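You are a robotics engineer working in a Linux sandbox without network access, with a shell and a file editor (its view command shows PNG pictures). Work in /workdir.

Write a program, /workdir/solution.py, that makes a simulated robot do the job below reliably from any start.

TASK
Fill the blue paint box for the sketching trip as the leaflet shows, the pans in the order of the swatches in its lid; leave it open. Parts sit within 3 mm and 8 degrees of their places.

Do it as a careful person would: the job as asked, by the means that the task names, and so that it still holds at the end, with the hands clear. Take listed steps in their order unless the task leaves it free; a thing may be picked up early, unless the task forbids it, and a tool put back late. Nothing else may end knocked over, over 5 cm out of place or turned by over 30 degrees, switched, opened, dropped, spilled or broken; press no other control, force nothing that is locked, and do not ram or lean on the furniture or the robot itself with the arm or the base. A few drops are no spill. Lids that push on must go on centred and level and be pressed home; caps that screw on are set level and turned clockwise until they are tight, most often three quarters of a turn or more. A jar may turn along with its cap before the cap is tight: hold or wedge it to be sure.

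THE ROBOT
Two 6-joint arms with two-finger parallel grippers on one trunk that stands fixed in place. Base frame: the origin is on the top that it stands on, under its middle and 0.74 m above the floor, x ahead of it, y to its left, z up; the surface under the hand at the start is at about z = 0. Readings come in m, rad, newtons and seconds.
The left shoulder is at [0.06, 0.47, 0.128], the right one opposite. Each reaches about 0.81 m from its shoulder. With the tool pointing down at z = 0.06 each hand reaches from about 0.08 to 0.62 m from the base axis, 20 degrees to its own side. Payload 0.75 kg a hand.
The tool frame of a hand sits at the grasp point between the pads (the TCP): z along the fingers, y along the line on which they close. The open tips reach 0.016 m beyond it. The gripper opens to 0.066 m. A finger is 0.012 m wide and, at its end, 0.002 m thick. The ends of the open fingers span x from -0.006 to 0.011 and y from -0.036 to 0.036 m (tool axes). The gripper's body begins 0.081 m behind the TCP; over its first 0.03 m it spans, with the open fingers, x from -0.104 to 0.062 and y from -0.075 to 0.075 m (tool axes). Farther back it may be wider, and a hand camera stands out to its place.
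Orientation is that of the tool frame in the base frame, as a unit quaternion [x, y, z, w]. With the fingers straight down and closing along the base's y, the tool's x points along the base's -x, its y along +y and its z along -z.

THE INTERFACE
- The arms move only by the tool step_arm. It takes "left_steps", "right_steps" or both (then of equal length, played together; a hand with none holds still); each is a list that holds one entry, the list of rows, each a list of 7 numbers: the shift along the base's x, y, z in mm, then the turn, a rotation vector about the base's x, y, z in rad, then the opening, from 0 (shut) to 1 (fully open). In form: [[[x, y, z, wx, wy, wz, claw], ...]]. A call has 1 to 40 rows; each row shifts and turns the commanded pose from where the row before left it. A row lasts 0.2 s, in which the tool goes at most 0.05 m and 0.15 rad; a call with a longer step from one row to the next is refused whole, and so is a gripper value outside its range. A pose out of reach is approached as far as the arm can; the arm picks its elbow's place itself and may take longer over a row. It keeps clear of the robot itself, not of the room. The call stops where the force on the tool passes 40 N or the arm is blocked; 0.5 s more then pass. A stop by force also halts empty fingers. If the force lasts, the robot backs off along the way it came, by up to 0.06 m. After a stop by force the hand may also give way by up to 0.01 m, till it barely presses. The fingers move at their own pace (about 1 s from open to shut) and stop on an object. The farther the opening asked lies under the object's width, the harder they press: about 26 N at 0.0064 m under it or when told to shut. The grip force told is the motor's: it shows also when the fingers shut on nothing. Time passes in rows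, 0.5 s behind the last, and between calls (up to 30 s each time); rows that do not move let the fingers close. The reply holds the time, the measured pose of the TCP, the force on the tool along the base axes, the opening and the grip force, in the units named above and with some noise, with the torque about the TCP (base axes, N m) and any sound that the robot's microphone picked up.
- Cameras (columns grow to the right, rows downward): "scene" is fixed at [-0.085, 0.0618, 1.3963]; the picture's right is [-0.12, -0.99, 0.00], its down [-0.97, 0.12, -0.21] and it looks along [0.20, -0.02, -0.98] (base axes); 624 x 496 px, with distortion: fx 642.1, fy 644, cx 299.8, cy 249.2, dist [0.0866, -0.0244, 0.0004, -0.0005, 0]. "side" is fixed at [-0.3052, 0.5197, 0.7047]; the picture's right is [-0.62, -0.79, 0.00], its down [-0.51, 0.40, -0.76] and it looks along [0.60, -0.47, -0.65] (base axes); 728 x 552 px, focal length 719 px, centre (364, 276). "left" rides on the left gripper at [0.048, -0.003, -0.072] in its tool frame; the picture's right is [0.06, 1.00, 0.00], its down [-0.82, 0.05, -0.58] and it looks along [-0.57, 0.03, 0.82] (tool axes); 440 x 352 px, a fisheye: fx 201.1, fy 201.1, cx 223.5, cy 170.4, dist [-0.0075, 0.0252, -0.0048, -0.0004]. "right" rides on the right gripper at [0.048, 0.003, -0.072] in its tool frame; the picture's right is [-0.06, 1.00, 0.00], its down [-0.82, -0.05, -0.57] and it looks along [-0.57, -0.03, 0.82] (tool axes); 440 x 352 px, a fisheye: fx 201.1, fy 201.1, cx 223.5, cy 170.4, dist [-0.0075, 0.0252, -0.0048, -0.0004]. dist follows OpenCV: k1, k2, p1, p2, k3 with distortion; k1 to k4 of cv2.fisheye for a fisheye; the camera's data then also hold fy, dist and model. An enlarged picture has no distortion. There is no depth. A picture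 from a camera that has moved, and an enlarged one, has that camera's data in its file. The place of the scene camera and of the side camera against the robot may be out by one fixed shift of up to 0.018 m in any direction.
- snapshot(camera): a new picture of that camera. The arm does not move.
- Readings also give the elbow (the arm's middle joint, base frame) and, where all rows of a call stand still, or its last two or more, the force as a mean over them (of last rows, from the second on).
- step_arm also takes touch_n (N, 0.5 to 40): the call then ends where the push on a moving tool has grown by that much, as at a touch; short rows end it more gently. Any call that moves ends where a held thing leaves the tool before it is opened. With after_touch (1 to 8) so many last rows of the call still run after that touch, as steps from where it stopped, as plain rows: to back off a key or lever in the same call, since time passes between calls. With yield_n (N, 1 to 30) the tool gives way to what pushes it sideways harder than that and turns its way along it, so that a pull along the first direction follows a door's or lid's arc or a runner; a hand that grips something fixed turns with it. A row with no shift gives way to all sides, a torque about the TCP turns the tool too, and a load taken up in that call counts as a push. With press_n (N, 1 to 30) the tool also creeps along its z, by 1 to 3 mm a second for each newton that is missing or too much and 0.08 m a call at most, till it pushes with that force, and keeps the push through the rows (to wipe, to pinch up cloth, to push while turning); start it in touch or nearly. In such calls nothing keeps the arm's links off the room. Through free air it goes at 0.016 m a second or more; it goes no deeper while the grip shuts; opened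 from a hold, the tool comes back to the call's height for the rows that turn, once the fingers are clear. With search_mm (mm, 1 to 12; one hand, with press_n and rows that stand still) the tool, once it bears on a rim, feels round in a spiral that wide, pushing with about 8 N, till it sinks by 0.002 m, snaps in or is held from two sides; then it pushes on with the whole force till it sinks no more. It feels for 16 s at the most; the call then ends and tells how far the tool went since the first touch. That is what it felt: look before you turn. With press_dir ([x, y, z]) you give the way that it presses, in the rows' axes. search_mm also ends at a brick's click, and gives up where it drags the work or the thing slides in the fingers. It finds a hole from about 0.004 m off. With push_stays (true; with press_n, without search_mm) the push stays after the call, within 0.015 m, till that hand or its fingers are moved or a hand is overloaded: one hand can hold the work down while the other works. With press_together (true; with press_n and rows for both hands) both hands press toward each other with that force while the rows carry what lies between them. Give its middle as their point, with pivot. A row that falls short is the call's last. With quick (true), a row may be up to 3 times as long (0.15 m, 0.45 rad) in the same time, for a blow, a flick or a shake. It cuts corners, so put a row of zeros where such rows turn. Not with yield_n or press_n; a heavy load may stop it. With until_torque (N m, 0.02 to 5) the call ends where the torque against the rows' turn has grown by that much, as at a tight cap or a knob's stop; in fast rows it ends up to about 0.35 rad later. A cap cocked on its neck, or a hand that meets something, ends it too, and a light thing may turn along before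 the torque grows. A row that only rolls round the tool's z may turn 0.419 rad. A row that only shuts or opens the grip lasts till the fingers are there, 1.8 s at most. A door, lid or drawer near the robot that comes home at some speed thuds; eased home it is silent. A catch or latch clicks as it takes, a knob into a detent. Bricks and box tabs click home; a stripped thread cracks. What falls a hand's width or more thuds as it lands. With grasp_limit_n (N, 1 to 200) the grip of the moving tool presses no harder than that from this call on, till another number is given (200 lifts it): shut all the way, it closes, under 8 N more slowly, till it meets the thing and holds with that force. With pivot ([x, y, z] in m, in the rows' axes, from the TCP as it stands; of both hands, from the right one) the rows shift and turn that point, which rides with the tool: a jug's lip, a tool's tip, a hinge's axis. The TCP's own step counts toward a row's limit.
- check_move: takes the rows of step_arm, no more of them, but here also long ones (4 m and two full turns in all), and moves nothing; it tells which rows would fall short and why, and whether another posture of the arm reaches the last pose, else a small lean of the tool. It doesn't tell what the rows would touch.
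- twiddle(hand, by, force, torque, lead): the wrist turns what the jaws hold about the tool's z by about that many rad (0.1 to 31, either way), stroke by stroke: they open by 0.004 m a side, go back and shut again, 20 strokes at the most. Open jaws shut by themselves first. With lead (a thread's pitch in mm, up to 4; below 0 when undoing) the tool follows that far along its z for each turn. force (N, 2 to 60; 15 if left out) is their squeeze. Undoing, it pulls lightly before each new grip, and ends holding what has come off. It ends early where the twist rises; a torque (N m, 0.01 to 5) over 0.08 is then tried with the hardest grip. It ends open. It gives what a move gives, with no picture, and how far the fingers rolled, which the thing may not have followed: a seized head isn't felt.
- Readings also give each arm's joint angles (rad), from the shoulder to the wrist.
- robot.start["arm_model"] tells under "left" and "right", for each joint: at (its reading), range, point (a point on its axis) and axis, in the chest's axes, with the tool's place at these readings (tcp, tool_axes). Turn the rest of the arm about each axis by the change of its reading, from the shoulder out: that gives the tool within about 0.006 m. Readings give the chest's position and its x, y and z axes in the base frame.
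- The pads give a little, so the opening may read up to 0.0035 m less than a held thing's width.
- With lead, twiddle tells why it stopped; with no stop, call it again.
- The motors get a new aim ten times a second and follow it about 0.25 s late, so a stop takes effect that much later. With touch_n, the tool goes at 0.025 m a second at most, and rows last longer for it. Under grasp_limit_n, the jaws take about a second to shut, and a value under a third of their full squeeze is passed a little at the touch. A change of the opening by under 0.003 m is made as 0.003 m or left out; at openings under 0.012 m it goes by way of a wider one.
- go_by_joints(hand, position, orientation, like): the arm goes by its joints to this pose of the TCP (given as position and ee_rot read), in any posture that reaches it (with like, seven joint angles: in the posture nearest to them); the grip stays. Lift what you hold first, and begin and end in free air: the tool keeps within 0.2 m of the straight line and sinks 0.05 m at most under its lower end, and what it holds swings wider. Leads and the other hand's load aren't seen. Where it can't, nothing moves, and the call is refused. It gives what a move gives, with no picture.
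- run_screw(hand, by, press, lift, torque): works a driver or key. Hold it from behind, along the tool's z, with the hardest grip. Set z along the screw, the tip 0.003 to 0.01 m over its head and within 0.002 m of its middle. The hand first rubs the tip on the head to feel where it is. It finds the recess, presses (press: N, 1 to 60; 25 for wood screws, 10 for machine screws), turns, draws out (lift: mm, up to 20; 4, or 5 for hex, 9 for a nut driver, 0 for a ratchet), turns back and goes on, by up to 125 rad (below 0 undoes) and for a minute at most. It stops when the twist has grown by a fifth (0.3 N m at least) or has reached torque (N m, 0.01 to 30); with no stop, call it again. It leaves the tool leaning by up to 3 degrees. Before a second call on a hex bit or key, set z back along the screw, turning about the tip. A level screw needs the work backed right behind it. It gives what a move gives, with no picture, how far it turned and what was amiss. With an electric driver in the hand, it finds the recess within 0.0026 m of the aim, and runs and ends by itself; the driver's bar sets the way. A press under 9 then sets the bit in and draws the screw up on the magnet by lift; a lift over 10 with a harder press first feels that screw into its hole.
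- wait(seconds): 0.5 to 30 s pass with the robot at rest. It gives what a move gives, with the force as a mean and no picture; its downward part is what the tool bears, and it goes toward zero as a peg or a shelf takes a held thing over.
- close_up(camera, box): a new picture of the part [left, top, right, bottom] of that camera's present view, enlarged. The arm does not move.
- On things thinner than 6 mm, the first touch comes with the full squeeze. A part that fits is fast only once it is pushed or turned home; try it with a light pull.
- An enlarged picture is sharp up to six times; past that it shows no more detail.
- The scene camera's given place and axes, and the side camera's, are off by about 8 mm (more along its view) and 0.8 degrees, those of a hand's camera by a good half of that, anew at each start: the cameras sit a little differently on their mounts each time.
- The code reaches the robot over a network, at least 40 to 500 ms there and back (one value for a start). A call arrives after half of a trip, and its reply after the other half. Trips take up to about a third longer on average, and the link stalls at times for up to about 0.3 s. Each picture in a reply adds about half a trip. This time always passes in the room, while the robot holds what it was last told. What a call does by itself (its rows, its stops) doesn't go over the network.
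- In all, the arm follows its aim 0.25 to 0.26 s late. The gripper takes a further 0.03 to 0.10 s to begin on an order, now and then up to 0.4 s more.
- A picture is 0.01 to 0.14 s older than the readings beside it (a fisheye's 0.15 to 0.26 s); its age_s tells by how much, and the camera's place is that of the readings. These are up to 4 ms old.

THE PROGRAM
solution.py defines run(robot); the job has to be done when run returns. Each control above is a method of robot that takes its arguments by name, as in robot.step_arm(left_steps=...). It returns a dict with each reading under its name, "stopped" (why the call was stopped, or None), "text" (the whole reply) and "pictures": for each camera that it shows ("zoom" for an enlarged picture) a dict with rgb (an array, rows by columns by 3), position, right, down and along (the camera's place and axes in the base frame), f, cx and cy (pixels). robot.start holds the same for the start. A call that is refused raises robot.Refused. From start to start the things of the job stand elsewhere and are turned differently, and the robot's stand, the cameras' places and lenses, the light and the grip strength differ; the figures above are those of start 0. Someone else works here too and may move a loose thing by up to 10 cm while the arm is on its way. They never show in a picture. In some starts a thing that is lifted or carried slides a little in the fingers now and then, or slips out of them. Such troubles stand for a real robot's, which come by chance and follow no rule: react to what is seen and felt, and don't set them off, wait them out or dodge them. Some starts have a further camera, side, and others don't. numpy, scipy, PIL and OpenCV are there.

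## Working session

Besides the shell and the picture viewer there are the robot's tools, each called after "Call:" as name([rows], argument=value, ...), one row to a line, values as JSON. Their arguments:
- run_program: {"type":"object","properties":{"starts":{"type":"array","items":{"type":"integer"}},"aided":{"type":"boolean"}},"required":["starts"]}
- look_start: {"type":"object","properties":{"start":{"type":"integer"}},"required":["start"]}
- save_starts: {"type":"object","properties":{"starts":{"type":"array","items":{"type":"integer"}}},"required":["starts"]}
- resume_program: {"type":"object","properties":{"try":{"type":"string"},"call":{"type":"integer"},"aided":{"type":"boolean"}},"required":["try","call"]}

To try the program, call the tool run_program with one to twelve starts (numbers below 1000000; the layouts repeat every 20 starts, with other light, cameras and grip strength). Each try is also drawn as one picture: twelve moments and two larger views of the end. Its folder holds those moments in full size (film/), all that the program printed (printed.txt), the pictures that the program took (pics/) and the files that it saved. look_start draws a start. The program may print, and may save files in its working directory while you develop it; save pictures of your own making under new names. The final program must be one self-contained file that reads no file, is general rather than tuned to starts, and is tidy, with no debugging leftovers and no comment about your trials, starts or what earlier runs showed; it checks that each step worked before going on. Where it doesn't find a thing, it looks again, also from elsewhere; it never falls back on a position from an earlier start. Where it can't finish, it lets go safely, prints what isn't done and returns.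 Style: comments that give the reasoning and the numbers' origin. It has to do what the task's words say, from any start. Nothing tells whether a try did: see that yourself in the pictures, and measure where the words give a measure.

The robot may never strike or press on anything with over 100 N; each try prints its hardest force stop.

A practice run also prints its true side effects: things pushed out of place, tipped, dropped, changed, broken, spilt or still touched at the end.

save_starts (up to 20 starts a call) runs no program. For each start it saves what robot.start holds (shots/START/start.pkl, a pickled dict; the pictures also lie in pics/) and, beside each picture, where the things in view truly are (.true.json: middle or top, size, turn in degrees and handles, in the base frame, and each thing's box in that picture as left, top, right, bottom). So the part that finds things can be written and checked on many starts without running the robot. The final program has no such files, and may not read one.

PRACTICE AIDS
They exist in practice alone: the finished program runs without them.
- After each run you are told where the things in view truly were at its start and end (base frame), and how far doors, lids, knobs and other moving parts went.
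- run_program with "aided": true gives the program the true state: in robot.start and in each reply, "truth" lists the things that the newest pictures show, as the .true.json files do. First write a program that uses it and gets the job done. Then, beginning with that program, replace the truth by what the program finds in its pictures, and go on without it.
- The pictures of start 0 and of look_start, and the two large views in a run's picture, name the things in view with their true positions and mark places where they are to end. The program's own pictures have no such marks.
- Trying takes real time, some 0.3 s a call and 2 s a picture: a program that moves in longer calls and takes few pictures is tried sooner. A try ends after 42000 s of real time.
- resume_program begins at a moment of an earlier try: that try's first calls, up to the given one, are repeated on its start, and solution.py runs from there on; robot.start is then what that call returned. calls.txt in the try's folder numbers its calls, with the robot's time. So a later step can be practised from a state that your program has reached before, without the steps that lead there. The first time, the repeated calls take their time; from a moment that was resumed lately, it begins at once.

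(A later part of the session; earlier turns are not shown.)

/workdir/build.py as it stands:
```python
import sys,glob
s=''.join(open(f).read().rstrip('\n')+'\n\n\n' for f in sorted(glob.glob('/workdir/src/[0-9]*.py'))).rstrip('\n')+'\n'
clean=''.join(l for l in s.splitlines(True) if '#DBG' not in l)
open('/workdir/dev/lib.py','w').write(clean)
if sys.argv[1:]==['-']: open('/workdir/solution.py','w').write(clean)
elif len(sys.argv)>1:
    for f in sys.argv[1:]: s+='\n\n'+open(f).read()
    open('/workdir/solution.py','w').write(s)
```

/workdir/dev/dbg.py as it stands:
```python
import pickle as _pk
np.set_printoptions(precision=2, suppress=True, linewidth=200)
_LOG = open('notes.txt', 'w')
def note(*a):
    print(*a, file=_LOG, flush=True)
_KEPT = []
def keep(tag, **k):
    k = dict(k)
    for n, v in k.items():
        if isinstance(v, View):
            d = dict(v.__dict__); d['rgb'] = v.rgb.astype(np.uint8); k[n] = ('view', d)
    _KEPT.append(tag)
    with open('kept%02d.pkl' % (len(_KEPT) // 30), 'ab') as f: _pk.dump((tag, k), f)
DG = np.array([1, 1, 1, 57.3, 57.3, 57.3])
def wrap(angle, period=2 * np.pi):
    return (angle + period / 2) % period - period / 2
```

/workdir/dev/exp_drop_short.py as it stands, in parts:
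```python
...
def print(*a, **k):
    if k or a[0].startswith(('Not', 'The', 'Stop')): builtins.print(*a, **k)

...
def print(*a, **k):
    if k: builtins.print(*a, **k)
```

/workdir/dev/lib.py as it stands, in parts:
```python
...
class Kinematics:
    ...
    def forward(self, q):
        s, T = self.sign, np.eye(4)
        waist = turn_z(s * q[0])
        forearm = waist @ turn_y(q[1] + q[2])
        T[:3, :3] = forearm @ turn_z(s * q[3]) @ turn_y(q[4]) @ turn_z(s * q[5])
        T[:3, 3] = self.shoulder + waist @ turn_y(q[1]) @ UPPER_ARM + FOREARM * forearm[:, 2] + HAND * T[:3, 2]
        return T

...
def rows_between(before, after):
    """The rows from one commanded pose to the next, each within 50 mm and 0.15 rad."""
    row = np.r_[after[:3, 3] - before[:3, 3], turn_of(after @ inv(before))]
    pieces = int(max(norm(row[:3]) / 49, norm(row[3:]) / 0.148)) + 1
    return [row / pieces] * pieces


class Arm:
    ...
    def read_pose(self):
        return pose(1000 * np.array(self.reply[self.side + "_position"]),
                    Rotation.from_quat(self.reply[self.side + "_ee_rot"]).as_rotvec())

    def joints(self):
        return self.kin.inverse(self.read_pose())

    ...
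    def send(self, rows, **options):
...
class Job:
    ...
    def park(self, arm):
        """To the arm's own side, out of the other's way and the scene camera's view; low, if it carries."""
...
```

```bash
cd /workdir && cat src/80_job.py
```

```text
# ---------------------------------------------------------------------------
# The job.
# ---------------------------------------------------------------------------

# Yaw (degrees, for the left arm), lean (degrees) and distance (mm) of the calibration views.
# They differ enough to tell the joints' errors apart; the first ones keep well above the table.
CALIBRATION_VIEWS = ((0, 10, 270), (-50, -20, 300), (-140, -15, 260), (-90, -15, 190), (-90, 10, 230),
                     (-30, -15, 190), (45, 25, 200), (90, 25, 170), (100, 10, 230))
LEANS = np.array([0, 10, -10, 20, -20, 28, -28]) * DEG       # leaning lengthens the reach
TRAVEL_HEIGHT = 55.0       # of the fingertips: a carried part clears the cups, and wouldn't fall far
LOOK_HEIGHT = 30.0         # of the fingertips over where they will grip
HOVER_HEIGHT = 16.0        # of a part over the insert: clear of the parts that are in
ATTEMPTS = 12              # for each part; righting a pan that has fallen over takes up to five


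def raised(T, height):
    """The tool pose T with the fingertips at least this high."""
    return moved(T, UP * max(0.0, height - (T @ TIP)[2, 3]))


class Job:
    def __init__(self, robot):
        self.room = Room(robot)
        self.arms = [Arm(robot, side) for side in ("left", "right")]
        self.troubles = Trouble, robot.Refused
        self.grips_tried = []       # as tool poses, so that a grip that fails isn't the first choice again
        self.searches_left = 4      # with the hand cameras, which take minutes

    # ----- getting about

    def ease(self, arm, T, things=(), opening=0.0):
        """1 for a tool pose with room to spare, falling below 0 where joints, hand or fingers have none."""
        hand = apply(T, HAND_POINTS)
        points = np.vstack([apply(T, fingertip_points(opening)), hand - UP * 6])
        return min(1.0, arm.reach_margin(T) / 0.35, arm.reach_margin(moved(T, UP * 45)) / 0.25,
                   (self.room.clearance(hand) - 8) / 25, (arm.base_clearance(T) - 5) / 15,
                   *((thing.distance(points).min() + 1) / 4 for thing in things))

    def route_ease(self, arm, route):
        """The same for the worst point of a route."""
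        points = HAND_POINTS
        if arm.held:
            points = np.vstack([points, apply(inv(arm.hold), arm.held.corners())])
        joints = [arm.kin.readings_for(T) for T in route]
        poses = [arm.kin.true_tool(q) for q0, q1 in zip(joints, joints[1:]) for q in arm.between(q0, q1, 20)]
        return min(min(self.room.clearance(apply(T, points)) / 25, arm.base_clearance(T) / 20,
                       (arm.reach_margin(T) + 0.1) / 0.1, 1.0) for T in poses)

    def travel(self, arm, T):
        """Up, across and down to T; by way of the open table if the straight way is tight."""
        here = arm.tool()
        up, over = raised(here, TRAVEL_HEIGHT), raised(T, TRAVEL_HEIGHT)
        routes = [[]]
        for via in ((260, 280), (260, 130), (180, 220), (340, 220)):
            tip = (via[0], -arm.kin.sign * via[1], max(up[2, 3], over[2, 3]) - TIP[2, 3])
            before, after = (moved(S, tip - (S @ TIP)[:3, 3]) for S in (up, over))
            routes += [[before], [after], [before, after]]
        good = min(self.route_ease(arm, [S, S]) for S in (up, over)) - 0.1
        route = next((r for r in routes if self.route_ease(arm, [up, *r, over]) > good), None)
        if route is None:
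            route = max(routes, key=lambda r: self.route_ease(arm, [up, *r, over]))
        if route: note("   via", len(route), round(good, 2), round(self.route_ease(arm, [up, *route, over]), 2))  #DBG
        legs = [(up, SLOW)] * bool(up[2, 3] > here[2, 3]) + [(S, FAST) for S in (*route, over)]
        arm.move(*legs, *[(T, SLOW)] * bool(over[2, 3] > T[2, 3]))

    def park(self, arm):
        """To the arm's own side, out of the other's way and the scene camera's view; low, if it carries."""
        if arm.held:
            here = raised(arm.tool(), TRAVEL_HEIGHT)
            target = moved(here, np.r_[np.array((250, -330 * arm.kin.sign)) - here[:2, 3], 0])
        else:
            target = tool_pose((240, -500 * arm.kin.sign, 260))
        if norm(arm.miss(target)) < 40:
            return
        if self.room.box is None:
            arm.move((raised(arm.tool(), 200), FAST), (target, FAST))
        else:
            self.travel(arm, target)

    def take_turn(self, arm):
        for other in self.arms:
            if other is not arm:
                self.park(other)

    def find_box(self):
        for arm in self.arms:
            self.park(arm)
        self.room.find_box()

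    # ----- calibration

    def calibration_poses(self, arm):
        """Tool poses from which the camera, looking past the fingertips, has the insert in the middle."""
        camera = arm.kin.mount()[:3, 3]
        for yaw, lean, distance in CALIBRATION_VIEWS:
            aim = camera + distance * unit(TIP[:3, 3] - camera)
            for toward_arm in (0, 30, 60):
                T = tool_pose((0, 0, 0), -arm.kin.sign * yaw * DEG, lean * DEG)
                T = moved(T, self.room.box[:3, 3] + (0, -arm.kin.sign * toward_arm, 0) - apply(T, aim))
                if arm.reach_margin(T) > 0.05 and self.room.clearance(apply(T, HAND_POINTS)) > 35:
                    yield T
                    break

    def calibrate(self, arm):
        """Learn the arm's errors from views of the box, which must have stayed where it was meanwhile."""
        for _ in range(4):
            box, edges, sightings = self.room.box, self.room.box_edges(), []
            arm.kin.errors[:] = 0
            fingers_seen = False
            for T in self.calibration_poses(arm):
                arm.move((T, FAST))
                fingers_seen = fingers_seen or arm.find_fingertips()
                spread = [30, 30, 30, 0.1, 0.1, 0.1]
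                rough = rough_box(arm.look(), edges, box, spread, (40, 40, 20, 10, 5))
                view = arm.look(apply(rough.pose, INSERT_CORNERS))
                fit = fit_edges(view, paleness(view), edges, rough.pose, box, spread, (4, 2, 1.5))
                note("cal", arm.side, fingers_seen, round(rough.share, 2), round(fit.share, 2), fit.count)  #DBG
                if fit.share > 0.6 and fit.count > 250:
                    sighting, errors = (view.joints, box @ inv(fit.pose) @ view.camera), arm.kin.errors
                    if arm.kin.calibrate(sightings + [sighting]).max() < 2.5:
                        sightings.append(sighting)
                    else:
                        arm.kin.errors = errors
            self.find_box()
            shift = twist_of(inv(box) @ self.room.box)
            note("calibrated", arm.side, len(sightings), shift, arm.kin.errors * np.r_[[1e3] * 9, [1] * 6, [1e3] * 3])  #DBG
            if fingers_seen and len(sightings) >= 4 and norm(shift[:3]) < 0.7 and abs(shift[5]) < 0.3 * DEG:
                self.room.origin = arm.kin.errors[9:12].copy()
                return
        raise Trouble(f"the {arm.side} arm could not be calibrated on the box")

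    # ----- which thing is which

    def survey(self):
        self.find_box()
        self.room.survey()
        for f in self.room.finds: note("   find", f.shape.name, round(f.score, 2), f.pose[:2, 3], round(yaw_of(f.pose) / DEG), f.colour.round())  #DBG

    def match(self, part):
        """The find that is this part, or None. Pans and swatches are paired so that all fit best."""
        finds = [find for find in self.room.finds if part.shape is (PAN if find.shape in TIPPED else find.shape)]
        if part.shape is not PAN or not finds:
            return max(finds, key=lambda find: find.score, default=None)

        def doubt(find, pan):
            if find.shape is PAN:
                return paint_mismatch(find.colour, pan.swatch) + 0.3 * max(0, 0.55 - find.score)
            return 0.2 - 0.1 * find.score if pan in self.room.strays() else 1.0

        # Leaving a swatch without a pan costs as much as a clearly different colour.
        pans = self.room.waiting(PAN)
        cost = np.array([[doubt(find, pan) for find in finds] + [0.17] * len(pans) for pan in pans])
        column = linear_sum_assignment(cost**2)[1][pans.index(part)]
        return finds[column] if column < len(finds) else None

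    def all_found(self, part):
        """Whether the part and the later ones of its kind have finds. If not, one may be taken for another."""
        parts = self.room.waiting(part.shape)
        return all(map(self.match, parts[parts.index(part):]))

    def search(self, part):
        """Look for a part with the hand cameras, first where the mast blocks the view from above."""
        self.searches_left -= 1
        for x, y in sorted(((x, y) for x in (110, 280, 450) for y in (-360, -180, 0, 180, 360)),
                           key=lambda place: np.hypot(*place)):
            if self.all_found(part):
                return
            views = [(arm, tool_pose((x + 70 * np.cos(yaw), y + 70 * np.sin(yaw), 130), yaw + np.pi, 15 * DEG))
                     for arm in self.arms for yaw in np.arange(8) * 45 * DEG]
            arm, T = max(views, key=lambda view: self.ease(*view) - 0.1 * (view[0].kin.sign * y > 0))
            if self.ease(arm, T) > 0:
                self.take_turn(arm)
                arm.asked_opening = FULL_OPENING
                self.travel(arm, T)
                view = arm.look(block_corners((x - 120, x + 120), (y - 120, y + 120), (0,)))
                keep("search", view=view)  #DBG
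                self.room.gather(view, (x, y), 160)

    # ----- planning

    def way_in(self, arm, part, hold):
        """The easiest way to put in a part held like this: the ease, its turn in the pocket, its low corner."""
        shape, box = part.shape, self.room.box
        place = (box @ part.seat)[:3, 3]
        things = [thing for thing in self.room.placed_things() if thing.distance(place) < 60]
        outward = unit((place - arm.kin.shoulder)[:2]) @ box[:2, :2]
        opening, ways = shape.width(hold) + 2 * FINGER_GAP, []
        for turn in shape.alike():
            grip = flat(0, 0, 0, turn) @ hold
            level = self.ease(arm, box @ part.seat @ grip, things, opening)
            for corner in shape.low_corners():
                # A long part leads with the end away from the fingers, which then can't lever it out.
                if corner[0] * hold[0, 3] > 25:
                    continue
                # Drawing the wrist toward the shoulder turns that joint round, and the part rises as it does.
                # The wrist follows a long part's slide, and moves off a short part's low corner to level it.
                along = outward @ unit(np.array(corner)) * (-1 if shape.long else 1)
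                drawback = 0.6 * max(0, along + 0.1) + 0.2 * part.failures.count((arm, corner))
                tilted = box @ part.entering(corner, -shape.depth, 0) @ grip
                ease = min(level, self.ease(arm, tilted, things, opening)) if level > -0.2 else level
                ways.append((ease * np.exp(-drawback) if ease > 0 else ease, turn, corner))
        return max(ways, key=lambda way: way[0])

    def times_tried(self, arm, T):
        """How often this arm has gripped within 15 mm and 15 degrees of T."""
        return sum(other is arm and abs(S - T)[:3, 3].max() < 15 and abs(S - T)[:3, :3].max() < 0.25
                   for other, S in self.grips_tried)

    def grasps(self, find, arms, least_score):
        """All ways to take a thing from among the finds of this score, as (ease, arm, hold), the easiest first."""
        shape, grasps = find.shape, []
        things = [other for other in self.room.things(least_score) if -2 < other.distance(find.pose[:3, 3]) < 100]
        for arm in arms:
            for lean in LEANS:
                for x, y, yaw, drawback in shape.grips():
                    T = find.pose @ tool_pose((x, y, shape.tip_height + 5 * abs(np.sin(lean))), yaw, lean)
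                    if self.room.on_insert(find):
                        T, low = raised(T, BOX_TOP + 1), T
                        drawback += 0.2 * (T - low)[2, 3]
                    hold = inv(find.pose) @ T
                    ease = self.ease(arm, T, things, shape.width(hold) + 2 * FINGER_GAP)
                    drawback += 0.4 * self.times_tried(arm, T)
                    if ease > 0:
                        grasps.append((ease - drawback - 0.8 * abs(lean - shape.best_lean), arm, hold))
        return sorted(grasps, key=lambda grasp: -grasp[0])

    def plan(self, part, find, arms=None, only_look=False):
        """The arm and the hold for taking a part, and whether they can put it in, or roll it if it is tipped."""
        arms = arms or self.arms
        grasps = self.grasps(find, arms, 0.5) or self.grasps(find, arms, np.inf if only_look else 0.8)
        if not grasps:
            raise Trouble("it lies where no hand can take it")
        if find.shape in TIPPED:
            _, arm, hold = grasps[0]
            return arm, hold, find.shape.rolls(hold)
        best, best_ease = None, -np.inf
        for ease, arm, hold in grasps:
            if ease + 1 <= best_ease:
                break
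            onward = self.way_in(arm, part, hold)[0]
            ease += onward if onward > 0 else -0.5       # it would have to be set down and taken anew
            if ease > best_ease:
                best, best_ease = (arm, hold, onward > 0), ease
        note("   plan", best[0].side, round(best_ease, 2), "" if best[2] else "inf", twist_of(best[1] @ TIP @ inv(DOWN)))  #DBG
        return best

    # ----- taking

    def inspect(self, arm, find, hold):
        """Measure a find from close above. False if it isn't there."""
        shape, on_box = find.shape, self.room.on_box(find)
        self.take_turn(arm)
        arm.asked_opening = min(shape.width(hold) + 24, FULL_OPENING)
        self.travel(arm, moved(find.pose @ hold, UP * LOOK_HEIGHT))
        if on_box:
            # In the lid, in a pocket, on the insert or on other parts, and perhaps askew.
            heights, tilt = BOX_TOP + np.array([-13, -shape.depth, 0, 7]), 0.15
        else:
            heights, tilt = {shape.rest_height, 0.0}, 0.01
        guesses = [upright(find.pose, z) for z in heights]
        view = arm.look(np.vstack([apply(guess, shape.corners(7)) for guess in guesses]))
        spread = [4, 4, 1 if shape.long else 3, tilt, tilt, 0.1]
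        fits = {lie: best_fit(lie.measure(view, guess, spread) for guess in guesses)
                for lie in ((PAN, *TIPPED) if shape in TIPPED else (shape,))}
        shape, fit = max(fits.items(), key=lambda item: item[1].merit)
        note("   inspect", round(fit.share, 2), fit.count, twist_of(inv(find.pose) @ fit.pose) * DG, *[round(f.share, 2) for f in fits.values()] * (len(fits) > 1))  #DBG
        keep("inspect", name=shape.name, side=getattr(shape, "paint_side", None), view=view, T=find.pose, F=fit.pose)  #DBG
        # On the box, pockets and other parts offer edges that half fit.
        if fit.share < shape.least_share + 0.05 * on_box:
            self.grips_tried.append((arm, find.pose @ hold))
            return False
        find.pose = fit.pose if on_box else upright(fit.pose, fit.pose[2, 3])
        find.shape, find.score = shape, max(find.score, 1.0)
        # The scene camera also saw the swatches, so its colour stands unless this one is clearly another.
        # On the box, there is no wood in sight by which to balance it.
        colour = colour_at(view, apply(fit.pose, PATCH + UP * shape.size[2]))
        if not on_box and colour.any() and norm(tint(colour) - tint(find.colour)) > 0.17:
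            find.colour = colour
        return True

    def take(self, arm, find, hold):
        shape, T = find.shape, find.pose @ hold
        self.grips_tried.append((arm, T))
        arm.asked_opening = shape.width(hold) + 2 * FINGER_GAP
        above = shape.size[2] - shape.tip_height + 5
        arm.descend(T, (above + 6, above, above / 2, 1))
        for _ in range(4):
            miss = arm.miss(T)
            note("   take miss", miss)  #DBG
            if abs(miss[2]) < 1.1 and norm(miss[:2]) < 2.5:
                break
            arm.descend(T, (0,))
            if min(miss[2], arm.miss(T)[2]) > 4:
                raise Trouble("the fingers don't get down to it")
        arm.grip(shape, find.pose)
        note("   grip", arm.opening())  #DBG
        if not arm.holds():
            self.room.mistakes.append(find)
            raise Trouble("the fingers missed it")
        self.room.finds = [other for other in self.room.finds if norm(other.pose[:2, 3] - find.pose[:2, 3]) > 12]

    def measure_hold(self, arm, sunk=-np.inf):
        """See how the part really sits in the fingers, since it may slide there."""
        arm.settle()
        if not arm.holds():
            raise Trouble("it slipped out")
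        shape, guess = arm.held, arm.held_pose()
        view = arm.look(apply(guess, shape.corners(5)))
        view.hidden[:] = 0
        fit = shape.measure(view, guess, [1 if shape.long else 3, 3, 3, 0.06, 0.06, 0.04], arm.held_size(), sunk)
        note("   hold", round(fit.share, 2), fit.count, twist_of(inv(guess) @ fit.pose) * DG, arm.opening())  #DBG
        keep("hold", name=shape.name, view=view, T=guess, F=fit.pose, size=arm.held_size())  #DBG
        if fit.share < 0.45:
            raise Trouble("it isn't seen in the fingers")
        arm.hold = inv(fit.pose) @ view.tool

    # ----- putting in

    def sight_box(self, arm, part):
        """The box's pose as this hand sees it near a pocket, free of the arm's errors. None if it has gone."""
        box = self.room.box
        tip = apply(inv(box) @ arm.tool(), TIP[:3, 3])
        if part.shape.long:
            # The nearly shut fingers hide all edges that run across the groove, except near the box's end.
            ahead = np.sign((inv(box) @ arm.tool())[0, 0]) * 72 - tip[0]
            vantage = raised(moved(arm.tool(), ahead * box[:3, 0]), BOX_TOP + 28)
            if self.ease(arm, vantage) > -0.2:
                arm.move((raised(arm.tool(), BOX_TOP + 28), SLOW), (vantage, SLOW))
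                tip[0] += ahead
        view = arm.look(apply(box @ pose((*tip[:2], 0)), block_corners((-65, 0, 65), (-80, 0, 80), (0,))))
        near = Find(arm.held, arm.held_pose()) if arm.held else Find(part.shape, box @ part.seat)
        for thing in self.room.placed_things() + [near]:
            corners = apply(thing.pose, thing.shape.corners(1.5))
            view.hide(np.c_[corners[:, :2], np.maximum(corners[:, 2], BOX_TOP)])
        # Calibrated, the arm knows the box's height and tilt better than the few edges in sight do.
        pale, edges, spread = paleness(view), self.room.box_edges(), [3, 3, 0.3, 0.002, 0.002, 0.02]
        fit = best_fit(fit_edges(view, pale, edges, box, box, spread, reaches)
                       for reaches in ((3, 2), (8, 5, 3, 2), (20, 12, 6, 3, 2)))
        note("   box", round(fit.share, 2), fit.count, twist_of(inv(box @ part.mouth) @ fit.pose @ part.mouth) * DG)  #DBG
        keep("box", name=part.name, view=view, T=box, F=fit.pose, E=edges)  #DBG
        if fit.share < 0.6 or fit.count < 30:
            return None
        self.room.box = upright(fit.pose, BOX_TOP)
        return fit.pose

    def insert(self, arm, part, box, turn, corner):
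        """Put the held part into its pocket; False if it doesn't go in.

        The pockets leave half a millimetre a side and the arm lands within two. So the part comes
        down tilted and off centre, dips its low corner in and slides that into the pocket's corner.
        """
        shape = part.shape

        def tool_at(height, shift, tilt=1.0):
            return box @ part.entering(corner, height, shift, tilt) @ flat(0, 0, 0, turn) @ arm.hold

        def foot():
            return apply(inv(box @ part.mouth) @ arm.held_pose(), shape.foot())

        def lowest():
            return foot()[:, 2].min()

        def trace(tag): note("     ", tag, foot().mean(0)[:2] * np.where(corner, corner, 1), foot()[:, 2].min().round(1), foot()[:, 2].max().round(1), "yaw", round(wrap(yaw_of(inv(box) @ arm.held_pose()) - turn) / DEG, 2), "tip", round((inv(box) @ arm.tool() @ TIP)[2, 3], 1))  #DBG
        start = -shape.offset
        if norm(arm.miss(tool_at(HOVER_HEIGHT, start))) > 20:
            self.travel(arm, tool_at(HOVER_HEIGHT, start))
        arm.descend(tool_at(0, start), (10, 6, 3))
        trace("above")  #DBG
        for height in (2.5, 2, 2):
            if abs(foot().mean(0)[:2] - start * np.array(corner)).max() < 1.3:
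                break
            arm.descend(tool_at(0, start), (height,))
            trace("again")  #DBG
        height = -shape.dip
        for _ in range(3):
            arm.move((tool_at(height, start), CREEP))
            trace("dip")  #DBG
            if not 0.6 * height < lowest() < 3:       # it is in, or it has met something on the insert
                break
        if lowest() > -0.5:
            return False
        # Sliding on past the wall would push the box and lift the part, so only an axis that lags goes farther.
        shift, height = np.full(2, SLIDE + 0.5), height - shape.sink
        arm.move((tool_at(height + 0.75 * shape.sink, SLIDE), 2), (tool_at(height, shift), 2), touching=True)
        trace("slide")  #DBG
        for _ in range(3):
            lagging = foot().mean(0)[:2] * corner < -0.2
            if not lagging.any() or (shape.sink and lowest() < -shape.fall - 1.7):
                break
            shift += 2.5 * lagging
            height -= max(0, lowest() + shape.dip)
            arm.move((tool_at(height, shift), 2), touching=True)
            trace("slide")  #DBG
        if shape.sink:
            height = min(height, max(lowest() - 2.5, -shape.depth - 1))
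        arm.move((tool_at(height, shift - 2, shape.last_tilt), 2), touching=True)
        trace("level")  #DBG
        if shape.long:
            return lowest() < -2
        if 1.5 - shape.depth < lowest() < -0.3:
            arm.move((tool_at(height - shape.depth - lowest(), shift - 3, 0), 2), touching=True)
            trace("home")  #DBG
        # Had it stayed on the rim, it would have been pushed up in the fingers, which the readings don't show.
        self.measure_hold(arm, sunk=shape.depth)
        trace("check")  #DBG
        return foot()[:, 2].mean() < -2 and foot()[:, 2].max() < -0.8

    def put_in(self, arm, part):
        """Carry the held part to its pocket and leave it there. False if this hold won't do."""
        for _ in range(3):
            ease, turn, corner = self.way_in(arm, part, arm.hold)
            note("   way", round(ease, 2), round(turn / DEG), corner)  #DBG
            if ease < -0.1:
                break
            hover = self.room.box @ part.entering(corner, HOVER_HEIGHT, 0) @ flat(0, 0, 0, turn) @ arm.hold
            if norm(arm.miss(hover)) > 30:
                self.travel(arm, hover)
            self.measure_hold(arm)
            if (arm.hold @ TIP)[2, 3] < part.shape.tip_height - 2.3:
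                break       # the fingers would land on the insert first
            box = self.sight_box(arm, part)
            if box is None:
                self.find_box()
                continue
            done = self.insert(arm, part, box, turn, corner)
            if done:
                arm.release()
            arm.lift(24)
            if done:
                return True
            part.failures.append((arm, corner))
        return False

    def sits(self, arm, part, T):
        """Whether a part that this hand's camera sees at T sits in its pocket.

        It is measured to half a millimetre; on the rim, its middle is higher by 2.5 mm at least.
        """
        box = self.sight_box(arm, part)
        error = inv((self.room.box if box is None else box) @ part.seat) @ T
        note("   seated", 1.0, 0, twist_of(error) * DG, arm.reply["time"])  #DBG
        return norm(error[:2, 3]) < 2.2 and abs(error[2, 3]) < 2.5 and tilt_of(error) < 5 * DEG

    def seated(self, arm, part):
        """Look whether the part that the arm has just let go of sits in its pocket."""
        if part.shape.long:
            self.find_box()
            if not self.room.in_place([part]):
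                raise Trouble("it doesn't lie in its groove")
            return True
        seat = self.room.box @ part.seat
        view = arm.look(apply(seat, part.shape.corners(7)))
        fit = part.shape.measure(view, seat, [3, 3, 3, 0.08, 0.08, 0.03], sunk=part.shape.depth)
        keep("seated", name=part.shape.name, view=view, T=seat, F=fit.pose)  #DBG
        if fit.share < 0.8: note("   share", fit.share)  #DBG
        if fit.share < 0.55:
            raise Trouble("it isn't seen in its pocket")
        if self.sits(arm, part, fit.pose):
            return True
        self.room.finds.append(Find(part.shape, fit.pose, 2.0, part.colour))
        return False

    def set_down(self, arm, part):
        """Leave the held part on a bare place from which it can be taken to its pocket."""
        shape, hold = arm.held.laid_down(arm.hold)
        for point in self.room.bare_places(np.hypot(*shape.size[:2]) / 2 + 14)[:40]:
            for yaw in np.arange(8) * 45 * DEG:
                find = Find(shape, flat(*point, yaw), colour=part.colour)
                T = find.pose @ hold
                if self.ease(arm, T, self.room.things(0.5)) > 0.5 and self.plan(part, find)[2]:
                    self.travel(arm, moved(T, UP * 20))
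                    arm.descend(T, (10, 4, -1))
                    arm.release()
                    self.room.finds.append(find)
                    return
        raise Trouble("there is no bare place to set it down")

    # ----- the whole

    def bring(self, part):
        """One attempt at a step of the leaflet."""
        if not self.all_found(part):
            self.survey()
            if self.searches_left and not self.all_found(part):
                self.search(part)
        find = self.match(part)
        if find is None:
            self.room.mistakes.clear()       # one of them may be the part after all
            raise Trouble("it can't be found")
        # How high it lies on the box, and so what is in the fingers' way, only shows from close by.
        shape, on_box = find.shape, self.room.on_box(find)
        arm, hold, _ = self.plan(part, find, only_look=on_box)
        if not self.inspect(arm, find, hold):
            self.room.mistakes.append(find)
            raise Trouble("it isn't where it was seen")
        if self.match(part) is not find or find.shape is not shape:
            return
        if on_box:
            if shape is part.shape and not shape.long and self.sits(arm, part, find.pose):
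                part.placed = True
                self.room.finds.remove(find)
                return
            hold = self.plan(part, find, [arm])[1]
            self.travel(arm, moved(find.pose @ hold, UP * LOOK_HEIGHT))
        if part.colour is None:
            part.colour = find.colour
        self.take(arm, find, hold)
        if shape is part.shape and self.put_in(arm, part):
            part.placed = self.seated(arm, part)
        else:
            self.set_down(arm, part)

    def clear_hands(self, part):
        """Leave nothing between the fingers: set it down on the table, or if that fails, let go where it is."""
        for arm in self.arms:
            try:
                arm.settle()
                if arm.holds():
                    keep("trouble", view=arm.look(), T=arm.held_pose(), name=arm.held.name)  #DBG
                    self.set_down(arm, part)
            except self.troubles as trouble:
                print(f"{part.name}: {trouble}")
            if arm.held:
                note("   at", arm.held_pose()[:3, 3], arm.opening(), arm.reply["time"])  #DBG
                arm.release()

    def complete(self, part):
        """Attempt a step till the part sits, with a new look at the table after each trouble."""
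        troubled = False
        for _ in range(ATTEMPTS):
            note(part.name)  #DBG
            try:
                if troubled or not self.room.finds:
                    self.survey()
                    keep("trouble scene", view=self.room.box_view)  #DBG
                troubled = False
                self.bring(part)
            except self.troubles as trouble:
                print(f"{part.name}: {trouble}")
                note("TROUBLE", trouble)  #DBG
                troubled = True
                self.clear_hands(part)
            if part.placed:
                return

    def run(self):
        self.find_box()
        for arm in self.arms:
            self.calibrate(arm)
        self.room.read_swatches()
        for part in self.room.parts:
            self.complete(part)
        # A part may have been knocked out since; what looks doubtful from above gets a closer look.
        note("final")  #DBG
        self.find_box()
        placed = [part for part in self.room.parts if part.placed]
        good = self.room.in_place(placed)
        for part in placed:
            if part not in good:
                part.placed = False
                self.room.finds = [Find(part.shape, self.room.box @ part.seat, 2.0, part.colour)]
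                self.complete(part)
        for arm in self.arms:
            self.park(arm)
        self.find_box(); self.room.in_place([])  #DBG


def run(robot):
    job = Job(robot)
    try:
        job.run()
    except job.troubles as trouble:
        print(f"Stopping: {trouble}")
    missing = [part.name for part in job.room.waiting()]
    print("Not in place: " + ", ".join(missing) if missing else "The paint box is filled.")
```

```bash
cd /workdir && ls runs | tail -8; for r in runs/029_start53 runs/030_start53 runs/031_start53 runs/032_start53; do echo $r; cat $r/printed.txt | head -20; cat $r/calls.txt | head -20 | cut -c1-220; done
```

```text
028_start49
028_start50
028_start52
028_start53
028_start54
028_start55
030_start53
032_start53
runs/029_start53
runs/030_start53
[ 295.39 -109.87  284.49] [0.99 0.89 0.2  0.   2.07 0.99]
None [0.99, 0.902, 0.0, 0.033, 0.005, 2.211, 0.988] [0.3407, -0.0408, 0.2457]
time: 1.8
left_position: [0.3355, 0.2485, 0.2399]
left_ee_rot: [0.001, 1.0, 0.005, -0.008]
left_wrist_force: [-5.9, 4.5, -5.7]
left_moment: [-0.19, -0.21, -0.02]
left_gripper_width: 0.066
left_grasp_force: 0.0
left_joint angles: [0.675, -0.007, 0.0, 1.539, 0.002, 1.628, 0.674]
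left_elbow: [0.1051, 0
1 1.8 s go_by_joints
runs/031_start53
runs/032_start53
start [0.897, 0.18, 2.075] [0.3522, -0.0233, 0.2115]; bent [0.887, 0.171, 2.079] [0.352, -0.0246, 0.2188]; Traceback (most recent call last):
  File "<frozen runpy>", line 203, in _run_module_as_main
  File "<frozen runpy>", line 88, in _run_code
  File "solution.py", line 1973, in run
    show('start'); arm.bend_elbow(); show('bent'); job.park(arm); show('parked')
                                                   ~~~~~~~~^^^^^
  File "solution.py", line 1449, in park
    arm.move((raised(arm.tool(), 200), FAST), (target, FAST))
    ~~~~~~~~^^^^^^^^^^^^^^^^^^^^^^^^^^^^^^^^^^^^^^^^^^^^^^^^^
  File "solution.py", line 1066, in move
    self.send(rows)
    ~~~~~~~~~^^^^^^
  File "solution.py", line 1030, in send
    raise Trouble(f"the {self.side} arm was stopped: {self.reply['stopped']}")
<run_path>.Trouble: the right arm was stopped: stopped in row 16 (right hand): the arm was blocked; the commanded pose is now the measured one
1 2.7 s step_arm
2 3.9 s step_arm
3 8.4 s step_armcat: runs/029_start53/printed.txt: No such file or directory
cat: runs/029_start53/calls.txt: No such file or directory
cat: runs/031_start53/printed.txt: No such file or directory
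cat: runs/031_start53/calls.txt: No such file or directory
```

```bash
cd /workdir && cat > dev/exp_e3.py <<'EOF'
def run(robot):
    job = Job(robot); arm = job.arms[1]; job.park(arm=job.arms[0])
    def show(t): r = arm.reply; print(t, r['right_joint angles'][1:6:2], r['right_position'], end='; ')
    show('start')
    q = arm.joints()
    poses = [arm.read_pose()] + [arm.kin.forward(q + d) for d in ((0, 0, .14, 0, 0, 0), (0, -.05, .3, 0, 0, 0))]
    for a, b in zip(poses, poses[1:]):
        arm.send(rows_between(a, b)); show('bent')
        open('text.txt', 'a').write(arm.reply['text'] + '\n\n')
    job.park(arm); show('parked')
EOF
python3 build.py dev/dbg.py dev/exp_e3.py
```

```text
(no output)
```

Call:
run_program(starts=[53], aided=true)

```text
start 53: the program ran to its end; ended at 9 s after 4 calls; force stops 0; side effects: none; picture: runs/033_start53/film.png
truly, at the start (base frame, m): blue paint box middle [0.183, -0.033, 0.008], turned -103.0 degrees; large yellow paint pan middle [0.139, 0.27, 0.006], turned -106.0 degrees; large orange paint pan middle [0.172, 0.153, 0.006], turned -130.0 degrees; large red paint pan middle [0.359, 0.095, 0.006], turned 140.0 degrees; large pink paint pan middle [0.314, 0.277, 0.006], turned 20.0 degrees; large purple paint pan middle [0.361, 0.366, 0.006], turned 66.0 degrees; large blue paint pan middle [0.061, 0.304, 0.006], turned 158.0 degrees; large teal paint pan middle [0.106, 0.173, 0.006], turned 164.0 degrees; large green paint pan middle [0.276, 0.38, 0.006], turned -41.0 degrees; large beige paint pan middle [0.258, 0.249, 0.006], turned 99.0 degrees; large brown paint pan middle [0.042, 0.248, 0.006], turned -69.0 degrees; large grey paint pan middle [0.366, 0.175, 0.006], turned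 -101.0 degrees; large black paint pan middle [0.246, 0.135, 0.006], turned 7.0 degrees; little water cup middle [0.027, -0.21, 0.011], turned -7.0 degrees; little water cup middle [0.009, -0.285, 0.011], turned 127.0 degrees; blotting block middle [0.264, -0.356, 0.01], turned 110.0 degrees
truly, at the end (base frame, m): blue paint box middle [0.183, -0.033, 0.008], turned -103.0 degrees; large yellow paint pan middle [0.139, 0.27, 0.006], turned -106.0 degrees; large orange paint pan middle [0.172, 0.153, 0.006], turned -130.0 degrees; large red paint pan middle [0.359, 0.095, 0.006], turned 140.0 degrees; large pink paint pan middle [0.314, 0.277, 0.006], turned 20.0 degrees; large purple paint pan middle [0.361, 0.366, 0.006], turned 66.0 degrees; large blue paint pan middle [0.061, 0.304, 0.006], turned 158.0 degrees; large teal paint pan middle [0.106, 0.173, 0.006], turned 164.0 degrees; large green paint pan middle [0.276, 0.38, 0.006], turned -41.0 degrees; large beige paint pan middle [0.258, 0.249, 0.006], turned 99.0 degrees; large brown paint pan middle [0.042, 0.248, 0.006], turned -69.0 degrees; large grey paint pan middle [0.366, 0.175, 0.006], turned -101.0 degrees; large black paint pan middle [0.246, 0.135, 0.006], turned 7.0 degrees; little water cup middle [0.027, -0.21, 0.011], turned -7.0 degrees; little water cup middle [0.009, -0.285, 0.011], turned 127.0 degrees; blotting block middle [0.264, -0.356, 0.01], turned 110.0 degrees
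start [0.897, 0.18, 2.075] [0.3522, -0.0233, 0.2115]; bent [1.025, 0.045, 2.21] [0.3458, -0.0321, 0.1794]; bent [0.845, 0.52, 2.056] [0.3348, -0.0494, 0.1516]; parked [-0.545, 1.85, 1.824] [0.2448, -0.5019, 0.2946];
```

```bash
cd /workdir; cat src/70_room.py
```

```text
# ---------------------------------------------------------------------------
# The room: where the box is, what lies on the table, and what stands in the
# arms' way. The world's frame is that of the scene camera, levelled on the box.
# ---------------------------------------------------------------------------

LEAFLET_SIZE, LEAFLET_LEAN = (420.0, 297.0), 29 * DEG       # an A3 sheet on a stand behind the lid
LEAFLET_SLOPE = np.array([0, np.sin(LEAFLET_LEAN), np.cos(LEAFLET_LEAN)])
LEAFLET_CORNERS = [(x * LEAFLET_SIZE[0], 0, 0) + s * LEAFLET_SIZE[1] * LEAFLET_SLOPE
                   for x in (-0.5, 0.5) for s in (0, 1)]


def find_leaflet(view, box):
    """The middle of the leaflet's foot, with the box's axes: it is greyer than the table and the wall."""
    x, half = np.array([1.0, 0, 0]), LEAFLET_SIZE[0] / 2
    foot = [[s * x, x, LEAFLET_SLOPE] for s in np.linspace(5 - half, half - 5, 80)]
    sides = [[side * half * x + s * LEAFLET_SLOPE, LEAFLET_SLOPE, -side * x]
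             for side in (-1, 1) for s in np.linspace(5, 180, 30)]
    rgb = cv2.GaussianBlur(view.rgb, (0, 0), 0.7)
    rgb *= WOOD / wood_colour(view.from_above(np.arange(50, 500, 5.0), np.arange(-400, 400, 5.0), 0)[0])
    grey = np.clip((rgb[..., 2] + 10) / (rgb[..., 0] + 10), 0.55, 0.8) / 0.1
    view.hide(apply(box, block_corners(*BOX_OUTLINE, (-BOX_TOP, 2))), 2)
    nearest = box @ pose((0, BOX_OUTLINE[1][1], -BOX_TOP))
    best = best_fit(fit_edges(view, grey, np.array(foot + sides), nearest @ pose((dx, dy, 0)), nearest,
                              [80, 80, 0.1, 1e-3, 1e-3, 0.2], (20, 20, 10, 5, 2))
                    for dx in (-50, 0, 50) for dy in (20, 70))
    return best.pose if best.share > 0.5 else nearest


SLIDE = 3.0       # how far past the pocket's middle a part is first sent


class Part:
    """One step of the leaflet."""

    def __init__(self, name, shape, pocket):
        self.name, self.shape = name, shape
        self.swatch = self.colour = None        # its colour in the lid, and its own once it has been picked up
        self.mouth = pose((*pocket, 0.0))       # in the box's frame
        self.seat = moved(self.mouth, -UP * shape.depth)
        self.placed = False
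        self.failures = []                      # the arms and low corners with which it didn't go in

    def entering(self, corner, height, shift, tilt=1.0):
        """Its pose in the box's frame with one corner low, at this height and shifted toward that corner.

        A short part shifts by swinging about the wrist, whose joints stick far less than the big ones.
        """
        swing = 0.0 if self.shape.long else (SLIDE - shift) / (HAND + TIP[2, 3])
        slope = tilt * np.array(corner) * (self.shape.fall / np.array(self.shape.size[:2]) + swing)
        T = pose(turn=(-slope[1], slope[0], 0))
        lowest = apply(T, self.shape.foot())[:, 2].min()
        return self.mouth @ moved(T, (*(np.array(corner) * shift), height - lowest))


def leaflet_steps():
    parts = [Part(f"paint pan {i + 1}", PAN, pocket) for i, pocket in enumerate(PAN_POCKETS)]
    parts += [Part(f"water cup {i + 1}", CUP, pocket) for i, pocket in enumerate(CUP_POCKETS)]
    return parts + [Part(shape.name, shape, pocket) for shape, pocket in (
        (BLOCK, BLOCK_POCKET), (ERASER, ERASER_POCKET), (PEN, PEN_POCKET), (BRUSH, BRUSH_POCKET))]


class Room:
    def __init__(self, robot):
        self.robot = robot
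        self.camera = self.box = self.leaflet = None
        self.whole_view = self.box_view = None
        self.empty_box = None           # its pose and a view of it, from before anything was put in
        self.parts = leaflet_steps()
        self.origin = np.zeros(3)       # the robot's own
        self.finds = []                 # loose things that look like parts
        self.mistakes = []              # finds that a closer look didn't bear out

    def clearance(self, points):
        """How far the nearest of these points is from the leaflet, the wall, the mast and the arms' bases."""
        x, y, z = apply(inv(self.leaflet), points).T
        sheet = np.maximum(abs(x) - LEAFLET_SIZE[0] / 2, z * LEAFLET_SLOPE[1] - y * LEAFLET_SLOPE[2])
        wall = LEAFLET_SIZE[1] * LEAFLET_SLOPE[1] - y       # no nearer than the top of the leaning sheet
        x, y, z = (points - self.origin).T
        # The mast leans back from a foot; each arm stands on a turret on a low plate.
        mast = np.minimum(np.hypot(x + 0.25 * (z - 70), y) - 20, np.maximum(np.hypot(x, y) - 48, z - 110))
        out = np.hypot(x - 60, abs(y) - 470)
        bases = np.minimum(np.maximum(out - 60, z - 170), np.maximum(out - 105, z - 20))
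        return min(sheet.min(), wall.min(), mast.min(), bases.min())

    def case(self):
        return Find(Case(), self.box @ Case.place)

    def box_distance(self, points):
        """How far points are from the box and its lid as seen from above, below zero on them."""
        return self.case().distance(points * (1, 1, 0) - UP * 1e3)

    def on_box(self, find):
        return self.box_distance(find.pose[:3, 3]) < 0

    def on_insert(self, find):
        return (abs(apply(inv(self.box), find.pose[:3, 3])[:2]) < np.array(INSERT_SIZE) / 2 + 3).all()

    def waiting(self, shape=None):
        return [part for part in self.parts if not part.placed and shape in (None, part.shape)]

    def strays(self):
        """The parts that have been picked up and aren't in their places."""
        return [part for part in self.waiting() if part.colour is not None]

    def tipped_shapes(self):
        return TIPPED[:2] if any(part.shape is PAN for part in self.strays()) else ()

    def placed_things(self):
        return [Find(part.shape, self.box @ part.seat) for part in self.parts if part.placed]

    def things(self, least_score):
        """What the fingers have to keep off: the box, the parts in it, and the finds of more than this score."""
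        return [thing for thing in self.finds + self.placed_things() + [self.case()] if thing.score > least_score]

    def box_edges(self):
        """Where the insert's top borders on something darker: at its rim and at the empty pockets."""
        pockets = [shifted(part.shape.pocket_edges(), part.mouth[:3, 3]) for part in self.waiting()]
        return np.vstack([inward(INSERT_RIM), *pockets])

    def look(self, points=None):
        """The scene camera's whole picture, or the part round these world points, enlarged."""
        if points is None:
            return View(self.robot.snapshot(camera="scene")["pictures"]["scene"], self.camera)
        pixels = np.clip(self.whole_view.project(points), 0, self.whole_view.hidden.shape[::-1])
        if np.ptp(pixels, axis=0).min() < 12:
            return None
        box = np.r_[pixels.min(0), pixels.max(0)].tolist()
        return View(self.robot.close_up(camera="scene", box=box)["pictures"]["zoom"], self.camera)

    def find_box(self):
        """Find the box from above. The first time, it also shows how the scene camera is really tilted."""
        first = self.camera is None
        # Full, it is hard to tell from the leaflet behind its lid; but it won't have been turned round.
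        angles = np.arange(0, 360, 3) * DEG if first else yaw_of(self.box) + np.arange(-90, 90, 3) * DEG
        for _ in range(3):
            whole = self.whole_view = self.look()
            guess = search_box(whole, np.arange(-100, 700, 4.0), np.arange(-450, 450, 4.0), angles)
            view = self.look(apply(guess, block_corners((-130, 130), (-95, 245), (0,))))
            spread = [20, 20, 25, 0.015, 0.015, 0.05] if first else [20, 20, 0.1, 1e-3, 1e-3, 0.05]
            fit = rough_box(view, self.box_edges(), guess, spread, (24, 12, 6)) if view else Fit(guess)
            note("find_box", round(fit.share, 2), fit.count, twist_of(fit.pose))  #DBG
            if fit.share > 0.3:
                self.box, self.box_view = upright(fit.pose, BOX_TOP), view
                if first:
                    self.camera = whole.camera = view.camera = self.box @ inv(fit.pose) @ view.camera
                    self.leaflet = find_leaflet(whole, self.box)
                return
        raise Trouble("the paint box can't be seen")

    def read_swatches(self):
        """The colours in the lid, row by row from the left, are those of the pans."""
        self.empty_box = self.box, self.box_view
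        for part, centre in zip(self.parts, SWATCHES):
            part.swatch = colour_at(self.box_view, apply(self.box, centre + PATCH))

    def add(self, find):
        """Note a find. Of two in one place the clearer stays; each closer look that failed counts against it."""
        find.score *= 0.77 ** sum(find.repeats(other, 6) for other in self.mistakes)
        twins = [other for other in self.finds if find.repeats(other, 18)]
        if all(find.score > other.score for other in twins) and find.score > find.shape.least_score:
            self.finds = [other for other in self.finds if other not in twins] + [find]

    def gather(self, view, centre, radius):
        """Add what this view shows on the table to the finds."""
        view.hide(apply(self.leaflet, LEAFLET_CORNERS))       # it shows pictures of all the parts
        for find in spot(view, [*filter(self.waiting, SHAPES), *self.tipped_shapes()], centre, radius):
            if not self.on_box(find) and self.clearance(find.pose[None, :3, 3]) > 0:
                self.add(find)

    def change_at(self, find):
        """By what share the box looks other under a find than it did when it was empty."""
        (empty_pose, empty_view), (x, y, z) = self.empty_box, find.shape.size
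        steps = np.linspace(-0.4, 0.4, 9)
        top = apply(inv(self.box) @ find.pose, block_corners(x * steps, y * steps, (z,)))
        now, before = (cv2.remap(view.rgb * (WOOD / wood_colour(view.rgb)),
                                 view.project(apply(box, top))[None].astype(np.float32), None, cv2.INTER_LINEAR)
                       for view, box in ((self.box_view, self.box), (empty_view, empty_pose)))
        return abs(np.log((now + 20) / (before + 20))).max(2).mean()

    def gather_strays(self):
        """Add the parts that have come to lie on the box. They go before those on the table, being in their way."""
        sought = [(part.shape, part.shape.on_white(part.colour)) for part in self.strays()]
        for shape, look in sought + [(shape, shape) for shape in self.tipped_shapes()]:
            for find in filter(self.on_box, spot(self.box_view, [look], self.case().pose[:3, 3], 190, BOX_TOP)):
                # What shows where a part was put is most likely that part.
                gap = min((thing.distance(find.pose[:3, 3]) for thing in self.placed_things()), default=np.inf)
                find = Find(shape, find.pose, find.score + (0.2 if gap < 4 else 0.7), find.colour)
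                note("   stray", shape.name, round(find.score, 2), round(self.change_at(find), 3), find.pose[:2, 3])  #DBG
                if (self.change_at(find) > (0.04 if shape in TIPPED else 0.2)
                        and not any(find.repeats(thing, 12) for thing in self.placed_things())):
                    self.add(find)

    def survey(self):
        """Look for the missing parts all over the table and the box, in enlarged pictures from above."""
        self.finds = []
        self.gather_strays()
        for x in (50, 290, 530):
            for y in (-420, -140, 140, 420):
                view = self.look(block_corners((x - 160, x + 160), (y - 180, y + 180), (0,)))
                if view:
                    self.gather(view, (x, y), 220)

    def in_place(self, parts):
        """Those of the parts that lie in their pockets as seen from above."""
        view = self.look(apply(self.box, INSERT_CORNERS))
        box = fit_edges(view, paleness(view), self.box_edges(), self.box, self.box,
                        [2, 2, 0.1, 1e-3, 1e-3, 0.02], (4, 2, 1.5)).pose
        keep("end", view=view, B=box)  #DBG
        return [part for part in parts if part.shape.lies_at(view, box @ part.seat)]

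    def bare_places(self, radius):
        """Points of the table with nothing but wood within this radius, nearest to the box's front first."""
        xs, ys = np.arange(40, 560, 4.0), np.arange(-420, 420, 4.0)
        rgb, seen = self.whole_view.from_above(xs, ys, 0.0)
        wooden = seen & (norm(tint(rgb) - tint(wood_colour(rgb))) < 0.09)
        free_radius = 4 * cv2.distanceTransform(wooden.astype(np.uint8), cv2.DIST_L2, 3)
        rows, columns = np.nonzero(free_radius[::6, ::6] > radius)
        points = np.c_[xs[6 * columns], ys[6 * rows], 0 * rows]
        free = self.box_distance(points) > radius
        for find in self.finds:
            free &= find.distance(points) > radius
        return sorted(points[free], key=lambda point: norm(point - apply(self.box, (0, -100, 0))))
```

```bash
cd /workdir && cat dev/ed.py; cat build.py; cat dev/dbg.py; cat dev/t40.py
```

```text
def sub(f,a,b,n=1):
    f='/workdir/src/'+f; s=open(f).read(); assert s.count(a)>=1,(f,a)
    if n==1: assert s.count(a)==1,(f,a,s.count(a))
    open(f,'w').write(s.replace(a,b))
def between(f,a,b,new):
    f='/workdir/src/'+f; s=open(f).read(); i=s.index(a); j=s.index(b,i) if b else len(s)
    open(f,'w').write(s[:i]+new+s[j:])
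import sys,glob
s=''.join(open(f).read().rstrip('\n')+'\n\n\n' for f in sorted(glob.glob('/workdir/src/[0-9]*.py'))).rstrip('\n')+'\n'
clean=''.join(l for l in s.splitlines(True) if '#DBG' not in l)
open('/workdir/dev/lib.py','w').write(clean)
if sys.argv[1:]==['-']: open('/workdir/solution.py','w').write(clean)
elif len(sys.argv)>1:
    for f in sys.argv[1:]: s+='\n\n'+open(f).read()
    open('/workdir/solution.py','w').write(s)
import pickle as _pk
np.set_printoptions(precision=2, suppress=True, linewidth=200)
_LOG = open('notes.txt', 'w')
def note(*a):
    print(*a, file=_LOG, flush=True)
_KEPT = []
def keep(tag, **k):
    k = dict(k)
    for n, v in k.items():
        if isinstance(v, View):
            d = dict(v.__dict__); d['rgb'] = v.rgb.astype(np.uint8); k[n] = ('view', d)
    _KEPT.append(tag)
    with open('kept%02d.pkl' % (len(_KEPT) // 30), 'ab') as f: _pk.dump((tag, k), f)
DG = np.array([1, 1, 1, 57.3, 57.3, 57.3])
def wrap(angle, period=2 * np.pi):
    return (angle + period / 2) % period - period / 2
from viz import *
import sys,glob
ims=[]
for f in sorted(glob.glob(f'/workdir/runs/{sys.argv[1]}_start*')):
    run=f.split('/')[-1]
    try: K=kept(run)
    except Exception as e: continue
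    E=[k for k in K if k['tag']=='end']
    if not E: continue
    v=E[-1]['view']
    from sm import nums
    box=E[-1]['B']
    v.camera=inv(box)@v.camera
    im,_=v.from_above(np.arange(-114,114,.5),np.arange(78,-78,-.5),0)
    im=np.clip(im,0,255).astype(np.uint8).copy(); cv2.putText(im,run[4:],(190,170),0,.6,(255,0,255),2); ims.append(im)
mont(ims,'m.png',3,1.0)
```

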